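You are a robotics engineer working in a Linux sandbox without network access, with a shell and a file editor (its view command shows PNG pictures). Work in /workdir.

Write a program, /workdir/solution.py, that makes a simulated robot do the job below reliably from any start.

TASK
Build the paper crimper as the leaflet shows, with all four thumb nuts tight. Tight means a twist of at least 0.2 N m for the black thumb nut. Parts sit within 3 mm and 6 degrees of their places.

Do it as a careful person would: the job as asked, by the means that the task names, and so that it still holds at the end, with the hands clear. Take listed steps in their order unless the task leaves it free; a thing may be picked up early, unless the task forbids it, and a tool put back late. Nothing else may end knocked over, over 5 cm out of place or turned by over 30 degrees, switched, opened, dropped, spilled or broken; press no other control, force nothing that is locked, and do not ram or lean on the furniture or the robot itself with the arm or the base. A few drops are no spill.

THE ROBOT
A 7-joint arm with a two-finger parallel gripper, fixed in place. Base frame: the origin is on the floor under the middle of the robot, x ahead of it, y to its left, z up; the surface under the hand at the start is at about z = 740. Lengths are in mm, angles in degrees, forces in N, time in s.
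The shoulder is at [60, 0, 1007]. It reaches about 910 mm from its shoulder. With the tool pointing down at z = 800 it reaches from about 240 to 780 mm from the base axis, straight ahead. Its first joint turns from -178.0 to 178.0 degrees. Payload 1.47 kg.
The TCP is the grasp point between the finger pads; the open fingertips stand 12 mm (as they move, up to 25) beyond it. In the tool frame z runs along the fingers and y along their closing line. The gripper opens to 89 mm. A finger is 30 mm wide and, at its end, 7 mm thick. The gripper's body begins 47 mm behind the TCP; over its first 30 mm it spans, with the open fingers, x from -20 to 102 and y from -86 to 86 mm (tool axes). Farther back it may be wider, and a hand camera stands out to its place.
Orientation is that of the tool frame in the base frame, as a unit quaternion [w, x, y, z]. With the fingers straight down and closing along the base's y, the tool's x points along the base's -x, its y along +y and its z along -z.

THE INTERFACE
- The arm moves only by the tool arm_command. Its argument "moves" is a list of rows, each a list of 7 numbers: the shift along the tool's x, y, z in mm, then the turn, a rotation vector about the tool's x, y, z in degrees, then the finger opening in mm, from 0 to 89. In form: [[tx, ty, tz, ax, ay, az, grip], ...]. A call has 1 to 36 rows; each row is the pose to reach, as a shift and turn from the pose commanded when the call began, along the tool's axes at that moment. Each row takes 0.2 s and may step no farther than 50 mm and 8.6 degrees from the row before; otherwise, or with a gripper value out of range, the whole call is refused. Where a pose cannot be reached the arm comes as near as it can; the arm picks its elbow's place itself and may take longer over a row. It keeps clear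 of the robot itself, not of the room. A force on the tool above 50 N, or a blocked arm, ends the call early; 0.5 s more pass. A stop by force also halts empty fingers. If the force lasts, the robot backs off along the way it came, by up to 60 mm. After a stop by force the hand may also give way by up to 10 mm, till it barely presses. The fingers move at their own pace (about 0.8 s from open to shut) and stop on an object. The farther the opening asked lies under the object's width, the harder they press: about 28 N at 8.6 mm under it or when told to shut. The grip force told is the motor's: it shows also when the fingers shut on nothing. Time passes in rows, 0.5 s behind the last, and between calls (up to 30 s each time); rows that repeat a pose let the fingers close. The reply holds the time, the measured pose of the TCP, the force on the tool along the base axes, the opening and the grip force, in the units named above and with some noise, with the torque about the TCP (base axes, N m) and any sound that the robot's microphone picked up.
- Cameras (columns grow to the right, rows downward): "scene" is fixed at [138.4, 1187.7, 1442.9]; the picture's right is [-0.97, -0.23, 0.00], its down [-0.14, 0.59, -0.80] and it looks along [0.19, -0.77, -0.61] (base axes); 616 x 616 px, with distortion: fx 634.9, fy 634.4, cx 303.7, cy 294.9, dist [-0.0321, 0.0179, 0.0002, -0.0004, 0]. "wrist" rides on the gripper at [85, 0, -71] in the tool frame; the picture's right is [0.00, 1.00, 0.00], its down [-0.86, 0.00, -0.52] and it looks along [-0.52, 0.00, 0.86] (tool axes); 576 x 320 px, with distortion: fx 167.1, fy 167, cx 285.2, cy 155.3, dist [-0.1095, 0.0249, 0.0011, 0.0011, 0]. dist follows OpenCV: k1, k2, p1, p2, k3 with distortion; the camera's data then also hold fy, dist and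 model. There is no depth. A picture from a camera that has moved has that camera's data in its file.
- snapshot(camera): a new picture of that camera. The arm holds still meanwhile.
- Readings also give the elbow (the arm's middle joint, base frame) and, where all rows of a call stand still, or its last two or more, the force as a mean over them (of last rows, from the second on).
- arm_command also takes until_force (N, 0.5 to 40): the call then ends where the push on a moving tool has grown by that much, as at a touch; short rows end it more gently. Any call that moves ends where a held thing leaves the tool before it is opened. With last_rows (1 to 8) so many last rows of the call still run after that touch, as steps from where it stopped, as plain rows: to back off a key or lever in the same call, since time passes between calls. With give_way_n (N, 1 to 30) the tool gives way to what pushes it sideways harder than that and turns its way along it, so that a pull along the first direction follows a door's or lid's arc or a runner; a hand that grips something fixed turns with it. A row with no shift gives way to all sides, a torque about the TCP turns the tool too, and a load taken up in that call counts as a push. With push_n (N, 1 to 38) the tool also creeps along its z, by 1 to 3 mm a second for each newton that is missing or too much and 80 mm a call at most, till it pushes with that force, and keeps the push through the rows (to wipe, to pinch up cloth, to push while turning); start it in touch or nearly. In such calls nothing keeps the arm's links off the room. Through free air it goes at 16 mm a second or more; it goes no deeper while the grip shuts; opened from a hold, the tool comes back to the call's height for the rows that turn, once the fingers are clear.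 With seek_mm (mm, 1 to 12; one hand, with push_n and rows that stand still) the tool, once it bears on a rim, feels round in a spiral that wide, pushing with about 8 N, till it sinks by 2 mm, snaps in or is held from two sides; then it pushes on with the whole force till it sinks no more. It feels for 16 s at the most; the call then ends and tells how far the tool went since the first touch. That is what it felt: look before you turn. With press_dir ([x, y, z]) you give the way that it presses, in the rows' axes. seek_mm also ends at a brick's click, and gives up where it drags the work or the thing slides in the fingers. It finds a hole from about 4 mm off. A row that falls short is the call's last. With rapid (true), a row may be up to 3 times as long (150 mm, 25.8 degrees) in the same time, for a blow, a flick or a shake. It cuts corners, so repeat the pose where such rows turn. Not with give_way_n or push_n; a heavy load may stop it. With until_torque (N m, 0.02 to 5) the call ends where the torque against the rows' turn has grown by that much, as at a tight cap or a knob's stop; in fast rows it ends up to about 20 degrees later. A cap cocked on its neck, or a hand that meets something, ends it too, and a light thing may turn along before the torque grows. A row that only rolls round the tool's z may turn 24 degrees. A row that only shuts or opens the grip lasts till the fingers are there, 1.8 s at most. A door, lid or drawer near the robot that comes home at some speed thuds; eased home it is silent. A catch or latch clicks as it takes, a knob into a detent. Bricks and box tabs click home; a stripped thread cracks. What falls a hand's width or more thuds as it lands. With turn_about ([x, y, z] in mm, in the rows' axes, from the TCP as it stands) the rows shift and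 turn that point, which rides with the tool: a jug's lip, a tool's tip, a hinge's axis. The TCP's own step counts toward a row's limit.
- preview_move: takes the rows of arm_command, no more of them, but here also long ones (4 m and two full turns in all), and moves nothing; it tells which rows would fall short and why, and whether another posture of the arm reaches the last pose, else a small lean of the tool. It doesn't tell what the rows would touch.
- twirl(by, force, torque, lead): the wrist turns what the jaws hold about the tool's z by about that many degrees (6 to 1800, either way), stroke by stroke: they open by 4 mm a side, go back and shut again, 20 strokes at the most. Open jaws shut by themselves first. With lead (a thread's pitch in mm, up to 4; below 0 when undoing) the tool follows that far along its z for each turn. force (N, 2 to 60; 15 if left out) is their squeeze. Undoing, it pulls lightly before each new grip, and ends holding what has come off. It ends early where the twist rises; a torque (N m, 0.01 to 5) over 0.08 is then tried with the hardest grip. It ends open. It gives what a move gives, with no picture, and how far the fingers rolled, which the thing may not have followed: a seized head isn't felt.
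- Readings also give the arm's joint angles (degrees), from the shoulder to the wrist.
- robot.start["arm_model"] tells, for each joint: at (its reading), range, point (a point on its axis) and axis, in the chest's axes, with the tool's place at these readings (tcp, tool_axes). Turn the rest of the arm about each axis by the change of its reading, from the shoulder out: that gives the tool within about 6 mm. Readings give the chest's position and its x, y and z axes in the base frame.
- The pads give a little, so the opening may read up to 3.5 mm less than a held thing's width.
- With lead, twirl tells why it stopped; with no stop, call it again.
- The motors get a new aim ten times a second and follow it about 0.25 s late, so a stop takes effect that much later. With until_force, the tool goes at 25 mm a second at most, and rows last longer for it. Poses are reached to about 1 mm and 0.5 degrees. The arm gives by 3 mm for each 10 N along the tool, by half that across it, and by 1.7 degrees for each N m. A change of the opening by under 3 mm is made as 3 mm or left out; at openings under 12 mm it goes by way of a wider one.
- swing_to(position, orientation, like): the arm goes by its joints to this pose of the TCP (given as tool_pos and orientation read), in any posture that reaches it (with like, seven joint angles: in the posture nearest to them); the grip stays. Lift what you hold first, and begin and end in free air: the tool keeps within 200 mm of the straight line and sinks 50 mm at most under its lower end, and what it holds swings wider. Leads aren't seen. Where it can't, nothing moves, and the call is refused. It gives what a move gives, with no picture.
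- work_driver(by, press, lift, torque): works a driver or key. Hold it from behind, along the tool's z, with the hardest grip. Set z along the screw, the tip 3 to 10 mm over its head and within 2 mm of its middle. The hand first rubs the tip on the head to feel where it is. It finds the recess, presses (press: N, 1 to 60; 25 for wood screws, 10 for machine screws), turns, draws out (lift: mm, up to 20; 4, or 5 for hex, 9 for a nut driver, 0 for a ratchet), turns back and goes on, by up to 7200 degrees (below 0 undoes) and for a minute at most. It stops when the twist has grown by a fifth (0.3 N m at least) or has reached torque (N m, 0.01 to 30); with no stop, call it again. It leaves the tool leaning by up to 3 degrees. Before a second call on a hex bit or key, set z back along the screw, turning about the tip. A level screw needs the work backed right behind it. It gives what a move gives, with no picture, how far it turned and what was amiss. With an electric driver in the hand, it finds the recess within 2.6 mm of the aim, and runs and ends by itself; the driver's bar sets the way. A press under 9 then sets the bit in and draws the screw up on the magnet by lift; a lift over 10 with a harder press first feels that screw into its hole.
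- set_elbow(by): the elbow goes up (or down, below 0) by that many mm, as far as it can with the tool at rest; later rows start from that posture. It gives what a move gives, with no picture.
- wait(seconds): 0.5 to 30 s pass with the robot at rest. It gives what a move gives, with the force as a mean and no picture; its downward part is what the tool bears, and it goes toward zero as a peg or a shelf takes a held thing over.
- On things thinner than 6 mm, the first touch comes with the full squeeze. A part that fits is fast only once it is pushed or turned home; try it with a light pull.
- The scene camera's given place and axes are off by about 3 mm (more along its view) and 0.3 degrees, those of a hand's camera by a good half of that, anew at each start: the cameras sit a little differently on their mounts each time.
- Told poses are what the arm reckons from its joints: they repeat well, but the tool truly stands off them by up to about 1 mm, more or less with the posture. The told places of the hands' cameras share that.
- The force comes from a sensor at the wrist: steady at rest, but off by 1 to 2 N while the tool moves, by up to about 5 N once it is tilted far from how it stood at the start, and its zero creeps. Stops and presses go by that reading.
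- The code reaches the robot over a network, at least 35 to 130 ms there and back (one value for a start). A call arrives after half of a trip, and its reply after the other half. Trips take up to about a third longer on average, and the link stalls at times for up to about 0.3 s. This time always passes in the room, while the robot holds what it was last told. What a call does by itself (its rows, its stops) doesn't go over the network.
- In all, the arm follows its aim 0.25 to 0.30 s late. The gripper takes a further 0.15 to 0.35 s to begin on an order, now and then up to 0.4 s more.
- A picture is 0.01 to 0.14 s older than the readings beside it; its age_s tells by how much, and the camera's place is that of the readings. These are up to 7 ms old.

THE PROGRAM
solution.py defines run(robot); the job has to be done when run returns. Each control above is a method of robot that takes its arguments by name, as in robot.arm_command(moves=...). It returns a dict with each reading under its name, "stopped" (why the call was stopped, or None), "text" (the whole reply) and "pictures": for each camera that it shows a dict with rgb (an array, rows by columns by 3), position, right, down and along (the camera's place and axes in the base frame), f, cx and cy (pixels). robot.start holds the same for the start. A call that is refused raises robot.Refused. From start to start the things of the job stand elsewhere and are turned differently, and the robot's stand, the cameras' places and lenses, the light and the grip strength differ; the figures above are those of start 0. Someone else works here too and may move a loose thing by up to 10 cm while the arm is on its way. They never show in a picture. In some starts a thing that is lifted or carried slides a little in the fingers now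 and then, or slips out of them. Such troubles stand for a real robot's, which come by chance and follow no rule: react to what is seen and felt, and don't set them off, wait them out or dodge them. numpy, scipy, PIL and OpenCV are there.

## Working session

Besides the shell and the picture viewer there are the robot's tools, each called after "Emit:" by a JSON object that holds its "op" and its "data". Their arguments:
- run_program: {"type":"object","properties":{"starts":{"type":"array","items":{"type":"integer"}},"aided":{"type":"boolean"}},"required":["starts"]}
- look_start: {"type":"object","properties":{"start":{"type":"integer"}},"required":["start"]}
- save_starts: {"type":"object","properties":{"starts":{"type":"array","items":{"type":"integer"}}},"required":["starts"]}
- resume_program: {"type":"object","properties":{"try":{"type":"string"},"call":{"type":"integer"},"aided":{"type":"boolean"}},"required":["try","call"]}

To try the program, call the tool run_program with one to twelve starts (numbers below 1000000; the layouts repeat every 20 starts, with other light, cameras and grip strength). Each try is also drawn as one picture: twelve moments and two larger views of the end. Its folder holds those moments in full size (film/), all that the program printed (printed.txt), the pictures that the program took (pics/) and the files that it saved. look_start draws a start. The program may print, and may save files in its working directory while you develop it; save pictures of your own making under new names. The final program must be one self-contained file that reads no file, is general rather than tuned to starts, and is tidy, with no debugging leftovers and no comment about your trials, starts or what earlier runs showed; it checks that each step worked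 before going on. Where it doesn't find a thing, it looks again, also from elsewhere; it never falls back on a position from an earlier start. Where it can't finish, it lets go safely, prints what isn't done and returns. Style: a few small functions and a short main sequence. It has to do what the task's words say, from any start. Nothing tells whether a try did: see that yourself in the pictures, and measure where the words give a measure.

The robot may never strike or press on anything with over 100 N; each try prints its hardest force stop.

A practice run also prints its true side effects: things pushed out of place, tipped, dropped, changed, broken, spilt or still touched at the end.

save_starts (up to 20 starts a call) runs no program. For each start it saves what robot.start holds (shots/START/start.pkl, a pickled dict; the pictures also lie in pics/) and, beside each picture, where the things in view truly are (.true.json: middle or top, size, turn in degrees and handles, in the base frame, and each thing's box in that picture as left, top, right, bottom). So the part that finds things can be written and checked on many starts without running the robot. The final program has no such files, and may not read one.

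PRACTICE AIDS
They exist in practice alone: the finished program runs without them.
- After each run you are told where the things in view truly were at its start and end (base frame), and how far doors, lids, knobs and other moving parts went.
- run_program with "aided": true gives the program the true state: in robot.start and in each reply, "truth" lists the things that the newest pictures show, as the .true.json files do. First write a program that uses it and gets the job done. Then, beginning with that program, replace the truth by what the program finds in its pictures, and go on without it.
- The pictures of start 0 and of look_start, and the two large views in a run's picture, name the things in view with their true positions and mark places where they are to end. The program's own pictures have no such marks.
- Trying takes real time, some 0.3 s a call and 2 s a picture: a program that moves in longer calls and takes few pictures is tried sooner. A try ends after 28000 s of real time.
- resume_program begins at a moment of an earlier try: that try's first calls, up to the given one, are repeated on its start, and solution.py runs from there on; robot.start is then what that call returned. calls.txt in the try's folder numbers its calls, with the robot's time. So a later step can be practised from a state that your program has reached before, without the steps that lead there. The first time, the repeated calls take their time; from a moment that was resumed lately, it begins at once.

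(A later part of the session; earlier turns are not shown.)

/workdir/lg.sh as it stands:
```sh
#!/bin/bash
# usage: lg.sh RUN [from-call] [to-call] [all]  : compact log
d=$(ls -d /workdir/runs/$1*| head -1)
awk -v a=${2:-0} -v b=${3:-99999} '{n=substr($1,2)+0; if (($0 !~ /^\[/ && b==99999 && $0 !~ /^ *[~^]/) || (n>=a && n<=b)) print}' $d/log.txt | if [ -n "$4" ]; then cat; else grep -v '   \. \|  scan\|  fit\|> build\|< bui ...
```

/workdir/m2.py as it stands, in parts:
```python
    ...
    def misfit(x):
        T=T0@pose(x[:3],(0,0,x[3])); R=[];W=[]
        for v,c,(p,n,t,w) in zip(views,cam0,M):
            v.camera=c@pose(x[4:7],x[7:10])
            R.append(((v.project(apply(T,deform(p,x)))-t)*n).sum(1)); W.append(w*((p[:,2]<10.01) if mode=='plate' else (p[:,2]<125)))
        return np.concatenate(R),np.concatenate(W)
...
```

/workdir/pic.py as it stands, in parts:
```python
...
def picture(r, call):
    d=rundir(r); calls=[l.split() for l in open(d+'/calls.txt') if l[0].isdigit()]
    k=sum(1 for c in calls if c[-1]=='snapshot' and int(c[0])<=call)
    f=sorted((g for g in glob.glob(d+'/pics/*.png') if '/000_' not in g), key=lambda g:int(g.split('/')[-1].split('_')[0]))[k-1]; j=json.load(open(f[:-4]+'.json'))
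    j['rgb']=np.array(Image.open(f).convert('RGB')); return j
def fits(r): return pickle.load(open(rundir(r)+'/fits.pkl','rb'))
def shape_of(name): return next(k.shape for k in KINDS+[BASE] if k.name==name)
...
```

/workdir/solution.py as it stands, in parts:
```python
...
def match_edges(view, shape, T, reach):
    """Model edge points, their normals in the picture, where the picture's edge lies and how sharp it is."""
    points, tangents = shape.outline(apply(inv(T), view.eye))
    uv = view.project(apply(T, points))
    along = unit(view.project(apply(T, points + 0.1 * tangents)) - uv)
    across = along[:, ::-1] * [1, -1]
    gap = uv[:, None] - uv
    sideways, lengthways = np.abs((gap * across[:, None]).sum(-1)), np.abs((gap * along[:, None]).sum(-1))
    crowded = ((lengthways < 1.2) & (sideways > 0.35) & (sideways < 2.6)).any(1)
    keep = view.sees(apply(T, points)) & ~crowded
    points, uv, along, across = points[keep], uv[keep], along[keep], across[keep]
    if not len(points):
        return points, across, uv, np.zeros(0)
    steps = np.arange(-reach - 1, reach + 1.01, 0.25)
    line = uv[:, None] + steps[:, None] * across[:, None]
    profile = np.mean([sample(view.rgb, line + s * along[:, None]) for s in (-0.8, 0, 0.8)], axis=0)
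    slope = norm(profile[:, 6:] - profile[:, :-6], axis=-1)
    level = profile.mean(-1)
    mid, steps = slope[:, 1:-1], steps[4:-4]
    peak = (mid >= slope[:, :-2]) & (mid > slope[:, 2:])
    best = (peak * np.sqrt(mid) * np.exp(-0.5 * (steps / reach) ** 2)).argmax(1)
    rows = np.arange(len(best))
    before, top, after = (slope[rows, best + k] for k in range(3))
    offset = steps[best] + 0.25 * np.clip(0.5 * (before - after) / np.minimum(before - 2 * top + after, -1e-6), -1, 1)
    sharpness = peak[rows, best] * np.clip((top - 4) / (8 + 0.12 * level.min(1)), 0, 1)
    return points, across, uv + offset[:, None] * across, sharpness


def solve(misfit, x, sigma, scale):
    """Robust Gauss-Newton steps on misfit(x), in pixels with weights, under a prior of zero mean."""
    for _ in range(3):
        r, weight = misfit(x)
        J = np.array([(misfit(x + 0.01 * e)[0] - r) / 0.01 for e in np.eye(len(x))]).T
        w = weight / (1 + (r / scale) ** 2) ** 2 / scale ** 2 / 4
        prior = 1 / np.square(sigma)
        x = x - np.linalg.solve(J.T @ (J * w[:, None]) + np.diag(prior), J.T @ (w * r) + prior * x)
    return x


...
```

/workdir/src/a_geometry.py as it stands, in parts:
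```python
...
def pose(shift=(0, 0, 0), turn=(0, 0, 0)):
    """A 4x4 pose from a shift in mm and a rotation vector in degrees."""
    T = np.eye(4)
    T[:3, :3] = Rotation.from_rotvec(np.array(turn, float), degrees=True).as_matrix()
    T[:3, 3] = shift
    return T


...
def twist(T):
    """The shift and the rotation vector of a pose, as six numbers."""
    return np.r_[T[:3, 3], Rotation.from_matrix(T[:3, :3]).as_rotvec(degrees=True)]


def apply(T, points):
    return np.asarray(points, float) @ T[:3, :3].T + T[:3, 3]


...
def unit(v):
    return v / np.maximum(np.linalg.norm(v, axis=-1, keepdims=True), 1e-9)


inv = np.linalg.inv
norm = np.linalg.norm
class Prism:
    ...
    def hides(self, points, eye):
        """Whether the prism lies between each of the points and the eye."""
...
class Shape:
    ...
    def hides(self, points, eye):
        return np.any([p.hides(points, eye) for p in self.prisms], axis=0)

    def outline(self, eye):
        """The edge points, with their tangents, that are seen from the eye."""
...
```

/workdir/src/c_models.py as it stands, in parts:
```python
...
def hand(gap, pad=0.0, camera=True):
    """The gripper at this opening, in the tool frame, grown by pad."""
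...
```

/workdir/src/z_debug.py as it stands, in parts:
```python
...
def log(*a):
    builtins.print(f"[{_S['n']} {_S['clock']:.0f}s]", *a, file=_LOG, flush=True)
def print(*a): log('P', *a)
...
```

Emit:
{"op": "run_program", "data": {"starts": [17,1,4]}}

```text
start 17: the program ran to its end; ended at 159 s after 70 calls; force stops 0; side effects: none; picture: runs/013_start17/film.png
truly, at the start (base frame, mm): black side block middle [362.0, 582.0, 753.0], turned 108.0 degrees; black side block middle [404.0, -7.0, 753.0], turned 153.0 degrees; white side block middle [539.0, 443.0, 755.0], turned 163.0 degrees; white side block middle [348.0, -153.0, 755.0], turned 38.0 degrees; teal side block middle [291.0, 571.0, 754.0], turned 172.0 degrees; teal side block middle [242.0, -122.0, 754.0], turned 31.0 degrees; knob roller middle [484.0, -11.0, 765.0], turned -90.0 degrees; plain roller middle [486.0, 500.0, 765.0], turned -90.0 degrees; crimper bridge middle [235.0, 266.0, 744.0], turned -90.0 degrees; yellow buffer middle [420.0, 503.0, 747.0], turned 158.0 degrees; yellow buffer middle [297.0, 454.0, 747.0], turned 8.0 degrees; yellow buffer middle [318.0, -63.0, 747.0], turned 58.0 degrees; yellow buffer middle [601.0, -46.0, 747.0], turned 61.0 degrees; feed block middle [405.0, 683.0, 762.0], turned 126.0 degrees; feed block middle [435.0, -162.0, 762.0], turned 13.0 degrees; black thumb nut middle [357.0, 441.0, 747.0], turned 168.0 degrees
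truly, at the end (base frame, mm): black side block middle [411.0, 52.0, 751.0], turned -20.0 degrees; black side block middle [404.0, -7.0, 753.0], turned 153.0 degrees; white side block middle [539.0, 443.0, 755.0], turned 163.0 degrees; white side block middle [348.0, -153.0, 755.0], turned 38.0 degrees; teal side block middle [291.0, 571.0, 754.0], turned 172.0 degrees; teal side block middle [242.0, -122.0, 754.0], turned 31.0 degrees; knob roller middle [484.0, -11.0, 765.0], turned -90.0 degrees; plain roller middle [486.0, 500.0, 765.0], turned -90.0 degrees; crimper bridge middle [235.0, 266.0, 744.0], turned -90.0 degrees; yellow buffer middle [420.0, 503.0, 747.0], turned 158.0 degrees; yellow buffer middle [297.0, 454.0, 747.0], turned 8.0 degrees; yellow buffer middle [318.0, -63.0, 747.0], turned 58.0 degrees; yellow buffer middle [601.0, -46.0, 747.0], turned 61.0 degrees; feed block middle [405.0, 683.0, 762.0], turned 126.0 degrees; feed block middle [435.0, -162.0, 762.0], turned 13.0 degrees; black thumb nut middle [357.0, 441.0, 747.0], turned 168.0 degrees
EXC Trouble('no way to grip the black side block')

start 1: the program ran to its end; ended at 515 s after 295 calls; force stops 0; side effects: none; picture: runs/013_start1/film.png
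truly, at the start (base frame, mm): black side block middle [470.0, 150.0, 753.0], turned 142.0 degrees; black side block middle [441.0, -404.0, 753.0], turned 103.0 degrees; white side block middle [372.0, 192.0, 755.0], turned 1.0 degrees; white side block middle [341.0, -202.0, 755.0], turned 122.0 degrees; teal side block middle [472.0, 36.0, 754.0], turned 4.0 degrees; teal side block middle [437.0, -309.0, 754.0], turned -69.0 degrees; knob roller middle [584.0, -411.0, 765.0], turned -90.0 degrees; plain roller middle [586.0, 100.0, 765.0], turned -90.0 degrees; crimper bridge middle [323.0, -334.0, 744.0], turned -91.0 degrees; yellow buffer middle [418.0, 280.0, 747.0], turned 72.0 degrees; yellow buffer middle [676.0, -113.0, 747.0], turned 90.0 degrees; yellow buffer middle [415.0, 67.0, 747.0], turned 61.0 degrees; yellow buffer middle [679.0, -256.0, 747.0], turned 144.0 degrees; feed block middle [355.0, -104.0, 762.0], turned 103.0 degrees; feed block middle [412.0, -598.0, 762.0], turned 151.0 degrees; black thumb nut middle [327.0, 68.0, 747.0], turned 42.0 degrees
truly, at the end (base frame, mm): black side block middle [530.0, -218.0, 767.0], turned 90.0 degrees; black side block middle [530.0, -82.0, 767.0], turned 90.0 degrees; white side block middle [530.0, -82.0, 795.0], turned -90.0 degrees; white side block middle [530.0, -218.0, 795.0], turned 90.0 degrees; teal side block middle [530.0, -82.0, 825.0], turned -90.0 degrees; teal side block middle [531.0, -219.0, 825.0], turned -90.0 degrees; knob roller middle [531.0, -161.0, 780.0], turned -90.0 degrees; plain roller middle [531.0, -151.0, 811.0], turned 90.0 degrees; crimper bridge middle [323.0, -334.0, 744.0], turned -91.0 degrees; yellow buffer middle [556.0, -219.0, 846.0], turned -21.0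 degrees; yellow buffer middle [676.0, -113.0, 747.0], turned 90.0 degrees; yellow buffer middle [505.0, -218.0, 846.0], turned 62.0 degrees; yellow buffer middle [679.0, -256.0, 747.0], turned 144.0 degrees; feed block middle [585.0, -150.0, 776.0], turned 90.0 degrees; feed block middle [475.0, -150.0, 776.0], turned -90.0 degrees; black thumb nut middle [327.0, 68.0, 747.0], turned 42.0 degrees
EXC Trouble('the yellow buffer could not be built in')

start 4: the program ran to its end; ended at 185 s after 100 calls; force stops 0; side effects: none; picture: runs/013_start4/film.png
truly, at the start (base frame, mm): black side block middle [630.0, 454.0, 753.0], turned 171.0 degrees; black side block middle [289.0, -42.0, 753.0], turned -4.0 degrees; white side block middle [290.0, 407.0, 755.0], turned -20.0 degrees; white side block middle [439.0, -141.0, 755.0], turned -45.0 degrees; teal side block middle [299.0, 548.0, 754.0], turned -119.0 degrees; teal side block middle [337.0, -124.0, 754.0], turned -6.0 degrees; knob roller middle [534.0, -161.0, 765.0], turned -90.0 degrees; plain roller middle [536.0, 350.0, 765.0], turned -90.0 degrees; crimper bridge middle [302.0, 198.0, 744.0], turned 97.0 degrees; yellow buffer middle [393.0, 258.0, 747.0], turned -146.0 degrees; yellow buffer middle [394.0, 522.0, 747.0], turned 136.0 degrees; yellow buffer middle [627.0, 58.0, 747.0], turned 169.0 degrees; yellow buffer middle [626.0, -23.0, 747.0], turned -91.0 degrees; feed block middle [442.0, 397.0, 762.0], turned -162.0 degrees; feed block middle [394.0, -349.0, 762.0], turned -15.0 degrees; black thumb nut middle [629.0, 197.0, 747.0], turned 150.0 degrees
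truly, at the end (base frame, mm): black side block middle [480.0, 32.0, 767.0], turned 91.0 degrees; black side block middle [289.0, -42.0, 753.0], turned -4.0 degrees; white side block middle [290.0, 407.0, 755.0], turned -20.0 degrees; white side block middle [439.0, -141.0, 755.0], turned -45.0 degrees; teal side block middle [299.0, 548.0, 754.0], turned -119.0 degrees; teal side block middle [337.0, -124.0, 754.0], turned -6.0 degrees; knob roller middle [534.0, -161.0, 765.0], turned -90.0 degrees; plain roller middle [536.0, 350.0, 765.0], turned -90.0 degrees; crimper bridge middle [302.0, 198.0, 744.0], turned 97.0 degrees; yellow buffer middle [394.0, 522.0, 747.0], turned 136.0 degrees; yellow buffer middle [627.0, 58.0, 747.0], turned 169.0 degrees; yellow buffer middle [626.0, -23.0, 747.0], turned -91.0 degrees; feed block middle [394.0, -349.0, 762.0], turned -15.0 degrees; black thumb nut middle [629.0, 197.0, 747.0], turned 150.0 degrees; black thumb nut middle [585.0, 244.0, 747.0], turned -177.0 degrees; black thumb nut middle [324.0, 61.0, 747.0], turned 149.0 degrees
EXC Trouble('the black side block could not be built in')
```

```bash
cd /workdir; W=190 ./lg.sh 013_start17 27 70 all | grep -v "> build\|< build" | head -70
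```

```text
[27 62s] . arm_c 10 [362.9, 580.2, 873.7] F [0.2, 0.2, 0.6] g 34.6 0.0 j [50, 43, 19, 72, -14, 67, 54] 
[28 62s] scan plaler(485,498) feeock(405,682) blaock(369,583) blanut(357,441) yelfer(297,453) yelfer(419,501) 1.2s
[28 62s] fit black [-0.25 0.82 -0. 0. -0. 2.04] q=0.48
[29 66s] . arm_c 7 [368.7, 584.0, 811.9] F [0.2, 0.2, 0.3] g 34.6 0.0 j [50, 49, 18, 73, -15, 60, 52] 
[30 66s] fit black [ 0.97 0.32 0. 0. 0. -0.17] q=0.46
[31 68s] . arm_c 8 [369.8, 584.3, 782.7] F [0.2, 0.4, 0.5] g 34.6 0.1 j [51, 51, 17, 74, -16, 58, 53] 
[32 69s] . arm_c 2 [369.8, 584.3, 782.8] F [0.1, 0.4, 0.7] g 22.0 26.7 j [51, 51, 17, 74, -16, 58, 53] 
[33 69s] fit black held [ 0.46 0.13 0.05 0. -0.45 -0.03] q=0.24
[34 71s] . arm_c 5 [369.5, 584.5, 817.2] F [0.1, -0.1, -0.5] g 22.0 25.8 j [50, 48, 18, 73, -15, 61, 52] 
[34 71s] < pick grip(-0.6,0.1,42.5 y-0.0 t0.3) w22 l0 True
[34 71s] > insert black grip(-0.6,0.1,42.5 y-0.0 t0.3) w22 l0 True [0 -68 14.00]
[35 76s] . arm_c 19 [430.2, 182.1, 920.1] F [0.2, 0.5, -0.2] g 22.0 26.2 j [21, -8, 6, 134, 1, 54, 25] 
[36 76s] fit black held [-0.2 0.03 0.12 0. 0.3 -0.01] q=0.23
[36 76s] fit base [-0.41 0.1 0.44 0. 0. -0.01] q=0.82
[37 77s] . arm_c 1 [429.6, 182.2, 919.0] F [0.1, 0.3, -0.4] g 22.0 26.1 j [21, -8, 6, 134, 1, 54, 25] 
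[38 79s] . arm_c 15 [430.6, 181.7, 914.3] F [-0.1, 0.4, 0.6] g 22.0 25.7 j [21, -7, 6, 134, 1, 53, 25] stopped in row 7: touch; 
[38 79s] P caught 16.8 [ 0.7 -0.3]
[39 84s] . arm_c 22 [430.1, 182.0, 914.2] F [0.3, 0.3, 3.4] g 22.0 25.5 j [20, -7, 6, 134, 1, 53, 26] 
[40 85s] . arm_c 11 [429.7, 182.0, 914.0] F [-0.3, 0.1, 1.5] g 22.0 26.0 j [20, -7, 6, 134, 1, 53, 26] stopped in row 4: touch; 
[40 85s] P caught 16.5 [-0.2 0. ]
[41 90s] . arm_c 22 [429.8, 182.2, 914.0] F [-0.3, 0.1, 3.1] g 22.0 26.2 j [20, -7, 6, 134, 1, 53, 25] 
[42 92s] . arm_c 11 [429.8, 182.3, 914.0] F [-0.5, 0.2, 1.4] g 22.0 25.9 j [20, -7, 6, 134, 1, 53, 25] stopped in row 3: touch; 
[42 92s] P caught 16.5 [-0.1 0.3]
[43 97s] . arm_c 22 [430.1, 182.1, 914.0] F [1.0, 0.2, 3.0] g 22.0 26.4 j [20, -7, 6, 134, 1, 53, 25] 
[44 98s] . arm_c 11 [430.1, 182.2, 914.0] F [0.2, 0.0, 1.2] g 22.0 26.5 j [20, -7, 6, 134, 1, 53, 25] stopped in row 4: touch; 
[44 98s] P caught 16.5 [0.2 0.2]
[45 103s] . arm_c 22 [429.8, 182.0, 914.0] F [-0.3, 0.0, 3.5] g 22.0 25.8 j [20, -7, 6, 134, 1, 53, 25] 
[46 104s] . arm_c 11 [429.6, 182.0, 914.0] F [-0.1, 0.2, 1.4] g 22.0 25.9 j [20, -7, 6, 134, 1, 53, 25] stopped in row 3: touch; 
[46 104s] P caught 16.5 [-0.3 0. ]
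[47 109s] . arm_c 22 [429.3, 182.2, 914.0] F [-1.2, -0.2, 3.9] g 22.0 26.4 j [20, -7, 6, 134, 1, 53, 25] 
[48 111s] . arm_c 11 [429.8, 182.3, 914.1] F [-0.4, -0.1, 1.7] g 22.0 26.1 j [20, -7, 6, 134, 1, 53, 25] stopped in row 4: touch; 
[48 111s] P seat False 117.1 30.8
[49 111s] fit black held [-0.19 0.02 0.11 -0. 0.76 0.01] q=0.26
[50 112s] . arm_c 2 [430.0, 182.4, 914.1] F [0.1, -0.1, 0.1] g 30.8 0.0 j [20, -7, 6, 134, 1, 53, 25] 
[51 113s] . arm_c 1 [430.4, 182.0, 906.8] F [-0.2, 0.3, 0.1] g 30.8 0.0 j [20, -7, 6, 135, 1, 52, 25] 
[52 113s] fit black [-0.24 0.15 0.33 -0.08 -0.13 0.09] q=0.06
[52 113s] < insert True
[52 113s] > pick black(405.1,-4.1,740.3 y63.2 t0.0)
[53 116s] . arm_c 12 [405.3, -3.7, 873.5] F [-0.2, 0.1, 0.2] g 33.4 0.0 j [16, -16, -17, 150, -7, 46, -59] heard: thud
[54 116s] scan knoler(483,3) blanut(288,59) yelfer(602,-45) 1.4s
[54 116s] < pick None
[54 116s] > survey 2
[55 121s] . arm_c 12 [370.6, -200.5, 980.8] F [0.1, 0.0, -0.2] g 33.4 0.2 j [-7, -22, -23, 134, -9, 66, -25] 
[56 121s] scan knoler(483,-0) feeock(434,-162) whiock(348,-153) blanut(389,-89) blanut(287,55) yelfer(319,-65) 2.3s
[57 125s] . arm_c 6 [371.1, -199.7, 981.2] F [0.0, -0.1, 0.2] g 33.4 0.0 j [-8, -43, -32, 157, -6, 37, -34] 
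[58 125s] scan cridge(233,266) knoler(483,-1) feeock(433,-162) blanut(390,-87) blanut(286,57) yelfer(598,-47) yelfer(318,-65) 2.9s
[59 130s] . arm_c 9 [371.0, 49.9, 980.3] F [-0.2, 0.3, 0.3] g 33.4 0.2 j [2, -31, 7, 143, 3, 68, 6] 
[60 130s] scan cridge(231,266) knoler(485,0) feeock(436,-161) whiock(347,-153) teaock(245,-121) blanut(391,-87) blanut(289,57) blanut(357,437) yelfer(297,452) yelfer(419,502) yelfer(319,-62)
[61 135s] . arm_c 6 [410.7, 56.1, 980.3] F [0.0, 0.0, 0.1] g 33.4 0.0 j [2, -46, 10, 163, 3, 32, 9] 
[62 135s] scan knoler(484,2) plaler(485,498) feeock(435,-160) whiock(347,-153) whiock(539,443) teaock(291,552) blanut(357,439) blanut(391,-85) blanut(289,57) yelfer(419,501) yelfer(601,-45) 
[63 141s] . arm_c 9 [370.1, 309.7, 980.2] F [0.1, 0.2, 0.6] g 33.4 0.0 j [7, -8, 36, 122, 5, 65, 41] 
[64 141s] scan plaler(487,500) feeock(405,681) whiock(349,-150) teaock(245,-118) teaock(295,568) blanut(358,440) blanut(288,60) blanut(392,-84) yelfer(320,-61) yelfer(298,453) yelfer(420,503
[65 146s] . arm_c 6 [369.6, 309.6, 979.6] F [0.0, 0.0, 0.4] g 33.4 0.0 j [6, -26, 45, 142, -8, 38, 56] 
[66 146s] scan knoler(484,2) plaler(485,501) feeock(405,680) feeock(435,-162) whiock(539,443) whiock(347,-153) teaock(243,-121) teaock(293,569) blaock(412,52) blanut(357,439) blanut(287,59) 
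[67 153s] . arm_c 9 [369.5, 559.2, 980.4] F [-0.1, 0.0, 0.3] g 33.4 0.0 j [33, 44, 50, 64, -33, 85, 77] 
[68 153s] scan cridge(234,264) plaler(486,499) feeock(406,682) teaock(294,571) blanut(360,443) yelfer(298,454) yelfer(420,504) 3.5s
[69 159s] . arm_c 6 [369.6, 559.9, 981.3] F [0.2, 0.4, 0.3] g 33.4 0.1 j [38, 31, 43, 86, -53, 71, 94] 
[70 159s] scan plaler(488,499) feeock(405,682) whiock(540,443) blaock(512,892) blanut(358,441) blanut(288,57) yelfer(422,504) 3.6s
[70 159s] < survey None
[70 159s] > pick black(512.4,891.9,740.3 y0.0 t0.0)
[70 159s] Traceback (most recent call last):
[70 159s] mount [ 0.23 0.37 0.08 0.01 -0.08 -0.01] [0.26 0.24 0.17 0.05 0.07 0.05] real 243
```

View /workdir/runs/013_start17/film.png

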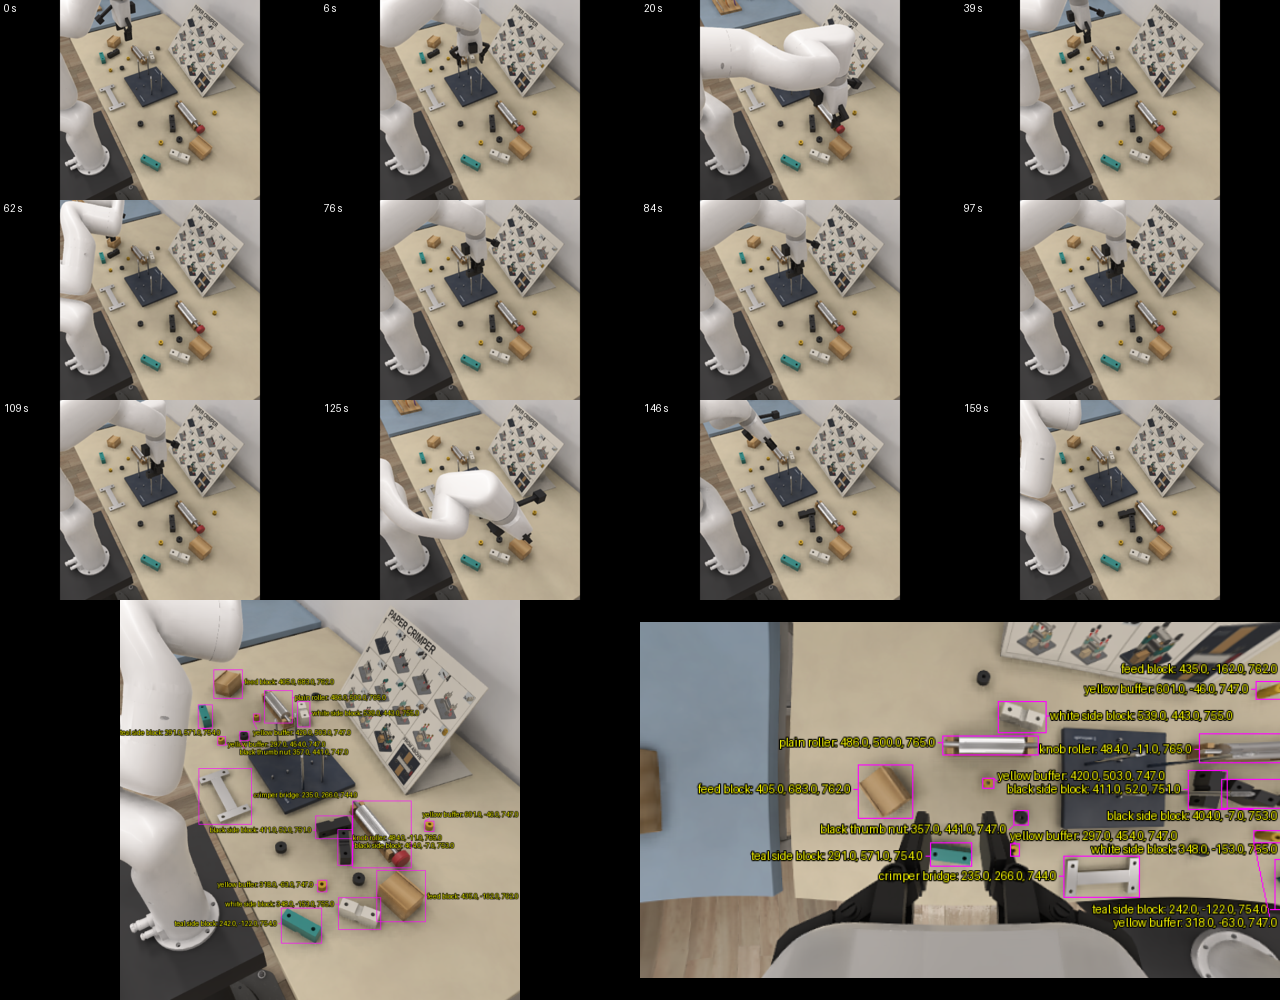

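```bash
cd /workdir && W=150 ./lg.sh 013_start1/ 0 9999 | grep -v "insert\|< pick grip\|survey None" | awk '{printf "%s | ", $0} END{print ""}' | sed 's/,740.3//g; s/ t0.0//g' | cut -c1-3300; echo; W=150 ./lg.sh 013_start4 26 100 all | grep -v "\. arm\|> build\|< build" | cut -c1-130 | head -50
```

```text
[26 54s] scan plaler(536,348) feeock(444,398) whiock(290,406) teaock(302,548) blaock(629,453) blaock(293,-15) blanut(584,244) blan
[26 54s] < survey None
[26 54s] > pick black(628.8,453.0,740.3 y78.9 t0.0)
[28 62s] scan feeock(446,400) blaock(632,454) yelfer(395,522) 0.4s
[28 62s] fit black [-0.94 1.37 -0. 0. 0. 1.9 ] q=1.00
[30 65s] fit black [ 0.42 0.91 -0. -0. -0. -0.09] q=0.98
[33 69s] fit black held [-1.2 -0.07 0.01 0.01 -0.24 -0.07] q=0.90
[34 70s] < pick grip(1.6,-0.1,34.8 y-0.1 t10.0) w22 l10 False
[34 70s] > set_aside black grip(1.6,-0.1,34.8 y-0.1 t10.0) w22 l10 False
[38 82s] < set_aside None
[38 82s] > pick black(355.3,350.6,740.3 y92.4 t0.0)
[40 84s] scan plaler(536,351) feeock(441,399) whiock(291,409) blaock(357,352) blanut(585,246) 1.1s
[40 84s] fit black [-0.51 -0.11 -0. 0. 0. 1.98] q=0.51
[42 87s] fit black [-0.92 0.93 -0. -0. -0. 3.27] q=0.95
[45 91s] fit black held [-0.67 -0.09 0.32 -0.03 -0.46 0.09] q=0.93
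[46 93s] < pick grip(0.6,-0.1,42.8 y0.1 t0.4) w22 l0 True
[46 93s] > insert black grip(0.6,-0.1,42.8 y0.1 t0.4) w22 l0 True [0 -68 14.00]
[48 98s] fit black held [-0.16 -0.01 0.08 -0.01 -0.17 -0. ] q=0.91
[48 98s] fit base [-0.07 -0.29 0.3 0. -0. -0.09] q=0.81
[50 102s] P caught 3.9 [-0.2 0.1]
[52 109s] P caught 3.4 [-0.3 0.1]
[56 120s] P seat True 31.3 30.6
[57 120s] fit black held [-0.2 -0.05 0.21 -0.02 0.23 -0.04] q=0.65
[60 124s] fit black [-0.28 0.14 -1.08 -0.32 0.15 0.29] q=0.61
[60 124s] < insert True
[60 124s] > pick black(292.8,-15.0,740.3 y86.8 t0.0)
[62 128s] scan blaock(288,-43) 1.2s
[62 128s] fit black [ 1.11 -0.26 -0. -0. 0. -0.65] q=0.99
[64 132s] fit black [ 0.06 -0.38 -0. 0. -0. -0.02] q=0.97
[68 138s] < pick None
[68 138s] > pick black(289.0,-41.6,740.3 y86.2 t0.0)
[70 141s] scan whiock(438,-140) teaock(336,-123) blaock(289,-43) 1.9s
[70 141s] fit black [ 1.43 0.06 -0. 0. -0. -0.66] q=0.94
[72 145s] fit black [-0.17 -0. -0. -0. 0. 0.01] q=0.96
[76 150s] < pick None
[76 150s] > pick black(289.0,-41.8,740.3 y86.2 t0.0)
[78 153s] scan whiock(437,-141) teaock(337,-122) blaock(288,-44) 1.8s
[78 153s] fit black [ 2.21 -0.74 -0. 0. -0. -0.7 ] q=0.95
[80 157s] fit black [ 0.35 1.09 -0. -0. 0. 0.04] q=0.97
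[84 162s] < pick None
[84 162s] > pick black(287.9,-41.7,740.3 y86.2 t0.0)
[86 165s] scan whiock(438,-141) teaock(336,-124) blaock(289,-44) 1.5s
[86 165s] fit black [ 2.26 -0.02 0. 0. 0. -0.83] q=0.94
[88 168s] fit black [ 0.24 0.45 0. 0. -0. 0.21] q=0.96
[92 174s] < pick None
[92 174s] > pick black(288.8,-41.6,740.3 y86.2 t0.0)
[94 176s] scan whiock(440,-140) teaock(337,-123) blaock(290,-43) 1.9s
[94 176s] fit black [ 0.87 1.04 -0. -0. -0. -0.68] q=0.94
[96 180s] fit black [ 0.18 0.3 -0. 0. -0. 0.04] q=0.94
[100 185s] < pick Noneawk: fatal: cannot open file `/workdir/runs/013_start1/calls.txt/log.txt' for reading: Not a directory
```

```bash
cd /workdir && sed -i 's#^d=.*#d=/workdir/runs/$1; [ -d $d ] || d=$(ls -d /workdir/runs/$1*| head -1)#' lg.sh && sed -i "s#def rundir(r): return .*#def rundir(r): return sorted(glob.glob(f'/workdir/runs/{r}*'),key=len)[0]#" pic.py; W=190 ./lg.sh 013_start4 60 68 all | grep "\. arm";  W=150 ./lg.sh 013_start1 0 9999 | grep -v "insert\|< pick grip\|survey None\|^ " | awk '{printf "%s | ", $0} END{print ""}' | sed 's/,740.3//g; s/ t0.0//g; s/ [0-9]*s\]/]/g' | cut -c1-3300
```

```text
[61 128s] . arm_c 16 [293.3, -14.8, 873.3] F [0.0, -0.2, 0.4] g 34.3 0.1 j [-147, 54, 141, 167, -34, 64, 118] 
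[63 132s] . arm_c 7 [289.0, -41.5, 812.1] F [0.0, 0.1, -0.1] g 34.3 0.2 j [-126, 90, 105, 168, -76, 93, 136] 
[65 134s] . arm_c 8 [289.3, -41.8, 797.0] F [-0.1, -0.1, 0.2] g 34.3 0.1 j [-121, 118, 98, 168, -89, 119, 138] out of reach, approached as far as the arm can: row 5 (row 5: the arm would mee
[66 136s] . arm_c 2 [289.4, -41.8, 797.1] F [-0.1, -0.1, 0.2] g 11.5 0.0 j [-121, 118, 98, 168, -89, 119, 138] 
[67 137s] . arm_c 2 [289.4, -41.8, 797.1] F [-0.1, -0.1, 0.1] g 33.6 0.1 j [-121, 118, 98, 168, -89, 119, 138] 
[68 138s] . arm_c 3 [289.2, -41.2, 827.6] F [-0.1, -0.1, 0.0] g 33.6 0.0 j [-117, 111, 108, 166, -78, 115, 141] 
[0] > find_base  | [2] < find_base (527.3,-152.5 y0.0) | [2] > calibrate (527.3,-152.5 y0.0) | [11] < calibrate (529.0,-150.7 y-0.0) | [11] > survey  | [27] > pick black(471.0,149.4 y55.3) | [41] P seat True 31.2 30.9 | [45] > pick black(439.6,-403.7 y15.8) | [57] P caught 3.7 [ 0.5 -0.4] | [61] P seat True 31.3 31.1 | [65] > pick knob roller(582.2,-399.4,765.3 y0.0) | [80] P seat True 0.4 0 | [84] > pick white(338.8,-202.2 y30.0) | [98] P seat True 0.7 0.6 | [102] > pick white(371.1,191.6 y90.0) | [116] P seat True 1.0 0.9 | [120] > pick plain roller(586.3,97.4,765.3 y0.0) | [135] P seat True 0.2 0 | [139] > pick teal(435.1,-309.3 y23.1) | [151] P caught 3.7 [ 0.2 -0.5] | [155] P seat True -0.4 0 | [159] > pick teal(473.9,38.2 y92.3) | [173] P seat True 0.2 0 | [177] > pick feed block(355.0,-105.8 y12.2) | [192] P seat True 0.9 0 | [196] > pick feed block(419.0,-581.8 y61.2) | [211] P seat True 0.8 0 | [215] > pick yellow buffer(675.7,-112.3 y0.0) | [217] < pick None | [217] > pick yellow buffer(678.7,-258.6 y0.0) | [219] < pick None | [219] > pick yellow buffer(414.1,66.8 y0.0) | [233] P seat True -0.1 0 | [237] > pick yellow buffer(416.2,280.5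 y0.0) | [249] P caught 3.9 [-0.5 -0.1] | [253] P seat True 0.0 0 | [257] > survey 1 | [273] > pick yellow buffer(675.7,-116.4 y0.0) | [275] < pick None | [275] > pick yellow buffer(677.1,-256.7 y0.0) | [277] < pick None | [277] > survey 4 | [293] > pick yellow buffer(674.5,-115.5 y0.0) | [295] < pick None | [295] Traceback (most recent call last): | <run_path>.Trouble: the yellow buffer could not be built in |  | [295] mount [ 0.14 0.23 0.13 -0.01 -0. 0.06] [0.28 0.27 0.23 0.05 0.05 0.04] real 758 | 
```

```bash
cd /workdir && W=190 ./lg.sh 013_start4 0 61 all | grep "\. arm" | sed 's/ F .* j / /; s/ \. arm_c//; s/ [0-9]*s\]/]/' | awk 'NR>4 && (NR<15 || NR%4==0 || NR>36)' | cut -c1-100;  W=190 ./lg.sh 013_start1 216 219 all; python3 pic.py 013_start1 217 219
```

```text
[11] 19 [421.0, -279.8, 980.1] [1, -4, -38, 118, -2, 65, -36] 
[13] 6 [420.4, -279.0, 979.6] [3, -24, -45, 141, 6, 33, -48] 
[15] 9 [419.8, -28.9, 979.8] [2, -22, -6, 136, -2, 66, -2] 
[17] 6 [419.9, -28.9, 980.0] [0, -44, -7, 163, -4, 31, -3] 
[19] 9 [419.2, 231.2, 980.3] [11, -9, 21, 124, 4, 65, 30] 
[21] 6 [419.6, 230.8, 980.4] [9, -27, 29, 148, -10, 32, 45] 
[23] 9 [419.8, 480.5, 979.4] [24, 31, 41, 80, -20, 76, 65] 
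[25] 6 [419.8, 480.2, 980.1] [31, 17, 35, 102, -45, 57, 86] 
[27] 17 [628.9, 453.4, 865.9] [18, 62, 42, 52, -32, 69, -30] 
[29] 7 [629.3, 454.6, 804.0] [17, 67, 43, 53, -36, 64, -31] 
[32] 2 [629.5, 454.8, 774.9] [17, 69, 42, 54, -36, 60, -31] 
[37] 2 [355.7, 352.0, 774.8] [-6, 25, 51, 136, -29, 23, -25] 
[43] 8 [355.7, 350.9, 782.4] [-76, -28, 126, 129, 36, 40, -68] 
[49] 1 [480.6, 32.7, 919.5] [-99, 22, 108, 131, -25, 58, 24] 
[53] 22 [480.5, 32.5, 899.7] [-96, 20, 104, 133, -24, 54, 23] 
[58] 2 [480.9, 32.6, 828.5] [-72, 17, 77, 137, -26, 42, 24] 
[59] 7 [481.7, 32.8, 906.2] [-98, 19, 106, 132, -23, 55, 22] 
[61] 16 [293.3, -14.8, 873.3] [-147, 54, 141, 167, -34, 64, 118] 
[216 394s] . arm_c 12 [675.3, -112.4, 828.7] F [0.4, 0.0, -0.2] g 30.3 0.2 j [-5, 38, -7, 86, 5, 56, 17] 
[217 394s] scan 0.1s
[217 394s] < pick None
[217 394s] > pick yellow buffer(678.7,-258.6,740.3 y0.0 t0.0)
[218 398s] . arm_c 13 [678.2, -258.8, 829.3] F [0.3, 0.8, 0.2] g 30.3 0.0 j [-17, 49, -8, 68, 7, 64, 4] 
[219 398s] scan blanut(664,-430) 0.1s
[219 398s] < pick None
[219 398s] > pick yellow buffer(414.1,66.8,740.3 y0.0 t0.0)
```

View /workdir/view/p.png

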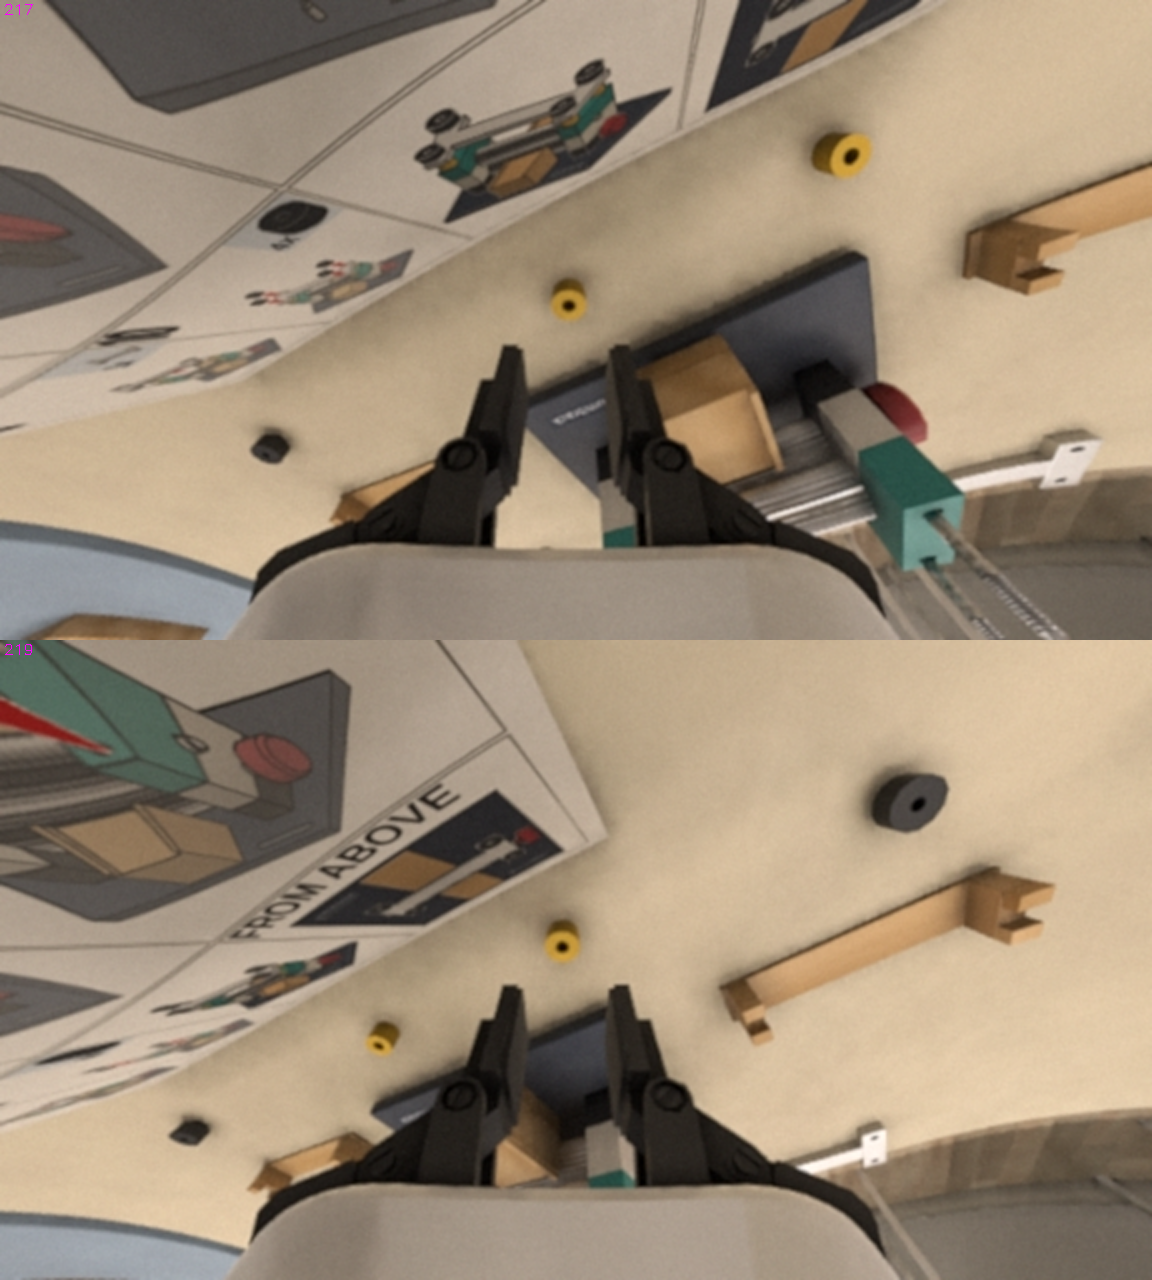

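```bash
cd /workdir && cat > src/b_vision.py <<'E'
# ---------------------------------------------------------------- pictures

class View:
    """A picture freed of its distortion, with its camera's pose and the shapes that are known to block its sight."""

    def __init__(self, picture, camera, blockers=()):
        self.camera, self.blockers = camera, list(blockers)
        size = np.array(picture['rgb'].shape[1::-1])
        self.focal, self.middle = picture['f'], size / 2 + 40
        lens = np.array([[self.focal, 0, picture['cx']], [0, picture.get('fy', self.focal), picture['cy']], [0, 0, 1]])
        ideal = np.array([[self.focal, 0, self.middle[0]], [0, self.focal, self.middle[1]], [0, 0, 1]])
        dist = np.array(picture.get('dist', np.zeros(5)), float)
        source = cv2.initUndistortRectifyMap(lens, dist, None, ideal, (size + 80).tolist(), cv2.CV_32FC2)[0]
        self.rgb = sample(picture['rgb'].astype(np.float32), source).clip(0)
        self.covered = np.pad(((source > 3) & (source < size - 4)).all(-1)[1:-1, 1:-1], 1).astype(np.float32)

    @property
    def eye(self):
        return self.camera[:3, 3]

    def project(self, points):
        q = (points - self.eye) @ self.camera[:3, :3]
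        return np.clip(q[..., :2] / np.maximum(q[..., 2:], 1e-3), -150, 150) * self.focal + self.middle

    def sees(self, points):
        seen = sample(self.covered, self.project(points)[None])[0] > 0.5
        for shape, T in self.blockers:
            back = inv(T)
            seen[seen] = ~shape.hides(apply(back, points[seen]), apply(back, self.eye))
        return seen


def sample(image, uv):
    if not uv.size:
        return np.zeros(uv.shape[:2] + image.shape[2:])
    return cv2.remap(image, uv.astype(np.float32), None, cv2.INTER_CUBIC, borderMode=cv2.BORDER_REPLICATE)


def clear_edges(view, shape, T):
    """The edge points of a shape that are seen and stand apart, with their places and normals in the picture."""
    points, tangents = shape.outline(apply(inv(T), view.eye))
    uv = view.project(apply(T, points))
    along = unit(view.project(apply(T, points + 0.1 * tangents)) - uv)
    across = along[:, ::-1] * [1, -1]
    sideways, lengthways = (np.abs((uv * v).sum(1)[:, None] - v @ uv.T) for v in (across, along))
    crowded = ((lengthways < 1.2) & (sideways > 0.35) & (sideways < 2.6)).any(1)
    keep = view.sees(apply(T, points)) & ~crowded
    return points[keep], uv[keep], across[keep]


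def match_edges(view, shape, T, reach):
    """Model edge points, their normals in the picture, where the picture's edge lies and how sharp it is."""
    points, uv, across = clear_edges(view, shape, T)
    steps = np.arange(-reach - 1, reach + 1.01, 0.25)
    line, along = uv[:, None] + steps[:, None] * across[:, None], across[:, None, ::-1] * [1, -1]
    profile = np.mean([sample(view.rgb, line + s * along) for s in (-0.8, 0, 0.8)], axis=0)
    slope = norm(profile[:, 6:] - profile[:, :-6], axis=-1)
    mid, steps = slope[:, 1:-1], steps[4:-4]
    peak = (mid >= slope[:, :-2]) & (mid > slope[:, 2:])
    best = (peak * np.sqrt(mid) * np.exp(-0.5 * (steps / reach) ** 2)).argmax(1)
    rows = np.arange(len(best))
    before, top, after = (slope[rows, best + k] for k in range(3))
    offset = steps[best] + 0.25 * np.clip(0.5 * (before - after) / np.minimum(before - 2 * top + after, -1e-6), -1, 1)
    sharpness = peak[rows, best] * np.clip((top - 4) / (8 + 0.12 * profile.mean(-1).min(1)), 0, 1)
    return points, across, uv + offset[:, None] * across, sharpness


def solve(misfit, x, sigma, scale):
    """Robust Gauss-Newton steps on misfit(x), in pixels with weights, under a prior of zero mean."""
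    for _ in range(3):
        r, weight = misfit(x)
        J = np.array([(misfit(x + 0.01 * e)[0] - r) / 0.01 for e in np.eye(len(x))]).T
        w = weight / (1 + (r / scale) ** 2) ** 2 / scale ** 2 / 4
        prior = 1 / np.square(sigma)
        x = x - np.linalg.solve(J.T @ (J * w[:, None]) + np.diag(prior), J.T @ (w * r) + prior * x)
    return x


def edge_misfit(views, matches, T):
    errors = [((view.project(apply(T, p)) - uv) * n).sum(1) for view, (p, n, uv, _) in zip(views, matches)]
    return np.concatenate(errors), np.concatenate([m[3] for m in matches])


def agreement(errors, weights):
    return (weights * (np.abs(errors) < 0.6)).sum() / max(len(errors), 10)


def refine(view, shape, T, sigma, frame):
    """The share of edges that agree, and the pose near T that fits them best; sigma holds in the frame."""
    x = np.zeros(6)

    def moved(x):
        return frame @ pose(x[:3], x[3:]) @ inv(frame) @ T
    for reach in (3, 2, 1.5):
        matches = [match_edges(view, shape, moved(x), reach)]
        x = solve(lambda x: edge_misfit([view], matches, moved(x)), x, sigma, reach / 3)
    return agreement(*edge_misfit([view], matches, moved(x))), moved(x)


def search(view, shape, T, sigma, frame):
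    """The two poses on a grid round T whose outlines lie best on the picture's edges."""
    smooth = cv2.GaussianBlur(np.log(view.rgb + 15), (0, 0), 0.8)
    slopes = cv2.Sobel(smooth, -1, 1, 0), cv2.Sobel(smooth, -1, 0, 1)
    steps = [1.5] * 3 + [np.degrees(2 / shape.radius)] * 3
    axes = [step * np.arange(-n, n + 1) for step, n in zip(steps, (2.5 * np.array(sigma) / steps).astype(int))]
    shifts, found = np.array(list(itertools.product(*axes[:3]))) @ frame[:3, :3].T, []
    for turn in itertools.product(*axes[3:]):
        U = frame @ pose(turn=turn) @ inv(frame) @ T
        points, _, across = (a[::2] for a in clear_edges(view, shape, U))
        uv = view.project(apply(U, points) + shifts[:, None])
        strength = norm(sample(slopes[0], uv) * across[:, :1] + sample(slopes[1], uv) * across[:, 1:], axis=-1)
        score = np.minimum(strength, 0.8).sum(1) / max(len(points), 10)
        found.append((score.max(), pose(shifts[score.argmax()]) @ U))
    return [U for _, U in sorted(found, key=lambda f: -f[0])[:2]]


def locate(view, shape, T, sigma, frame=None):
    """As refine, but also from starts as far off as sigma allows."""
    frame = T if frame is None else frame
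    return max((refine(view, shape, U, sigma, frame) for U in [T] + search(view, shape, T, sigma, frame)), key=lambda f: f[0])


E
cat > t_loc.py <<'E'
import sys, time
from pic import *
r=sys.argv[1]
for f in fits(r):
    if f['n'] not in map(int,sys.argv[2:]) or f['name']=='base': continue
    v=View(picture(r,f['n']),f['camera'],[(hand(round(f['gap']),1.2,camera=False),f['tool'])]); t=time.time()
    held=f['frame'] is not None
    q,T=locate(v,shape_of(f['name']),f['T0'],(6,.4,4,.2,8,.3) if held else (5,5,.01,.01,.01,4),f['frame'])
    F=f['frame'] if held else f['T0']
    print(f['n'],f['name'],held,'old',round(f['q'],2),'new',round(q,2),twist(inv(F)@T@inv(f['T'])@F).round(2),T[:3,3].round(1),round(time.time()-t,1))
E
python3 t_loc.py 013_start17 28 30 33 36; python3 t_loc.py 013_start4 28 30 40 42 45 48; python3 t_loc.py 010 $(seq 140 156) $(seq 300 310)
```

```text
28 black side block False old 0.48 new 0.93 [-6.98 -0.31  0.   -0.    0.   -0.08] [362.3 581.6 740.3] 0.1
30 black side block False old 0.46 new 0.93 [-8.07 -0.08 -0.   -0.   -0.    0.1 ] [362.1 581.8 740.3] 0.1
33 black side block True old 0.24 new 0.91 [-8.54  0.07  0.16 -0.01  0.08 -0.12] [361.6 581.6 740.1] 0.2
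36 black side block True old 0.23 new 0.89 [-8.57  0.02  0.37  0.01 -0.47 -0.08] [421.3 181.7 877.1] 0.2
28 black side block False old 1.0 new 1.0 [ 0.01 -0.05  0.    0.   -0.    0.06] [630.2 453.7 740.3] 0.1
30 black side block False old 0.98 new 0.93 [-0.06 -0.    0.   -0.    0.   -0.  ] [629.4 454.3 740.3] 0.1
40 black side block False old 0.51 new 0.95 [-0.06  1.23 -0.   -0.    0.    3.29] [356.  352.  740.3] 0.1
42 black side block False old 0.95 new 0.95 [ 0.02 -0.03  0.    0.    0.    0.01] [356.3 351.1 740.3] 0.1
45 black side block True old 0.93 new 0.93 [-0.01  0.02  0.05  0.    0.    0.  ] [356.7 350.6 740. ] 0.2
48 black side block True old 0.91 new 0.91 [ 0.11  0.02 -0.12  0.    0.1   0.01] [480.3  32.5 877.7] 0.2
144 plain roller False old 0.85 new 0.81 [ 0.04 -0.    0.    0.    0.    0.07] [485.9 499.6 765.3] 0.2
146 plain roller False old 0.81 new 0.77 [0.03 0.03 0.   0.   0.   0.06] [486.3 499.9 765.3] 0.2
149 plain roller True old 0.78 new 0.75 [ 0.01  0.06 -0.22  0.    0.17 -0.02] [486.3 499.7 765.5] 0.3
152 plain roller True old 0.87 new 0.85 [ 0.1   0.02 -0.35 -0.    0.21 -0.01] [428.5 249.1 892.3] 0.3
301 yellow buffer False old 1.0 new 1.0 [-0.03 -0.04 -0.    0.   -0.   -0.11] [600.6 -45.9 740.3] 0.1
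303 yellow buffer False old 1.0 new 1.0 [-0.05 -0.03  0.    0.   -0.    0.29] [600.8 -46.  740.3] 0.1
306 yellow buffer True old 0.93 new 0.92 [ 0.16 -0.01 -0.13 -0.    0.79  0.  ] [601.1 -46.  740.2] 0.1
309 yellow buffer True old 0.97 new 0.97 [-0.66 -0.01  0.67  0.   -0.14 -0.  ] [453.8 182.  877.2] 0.1
```

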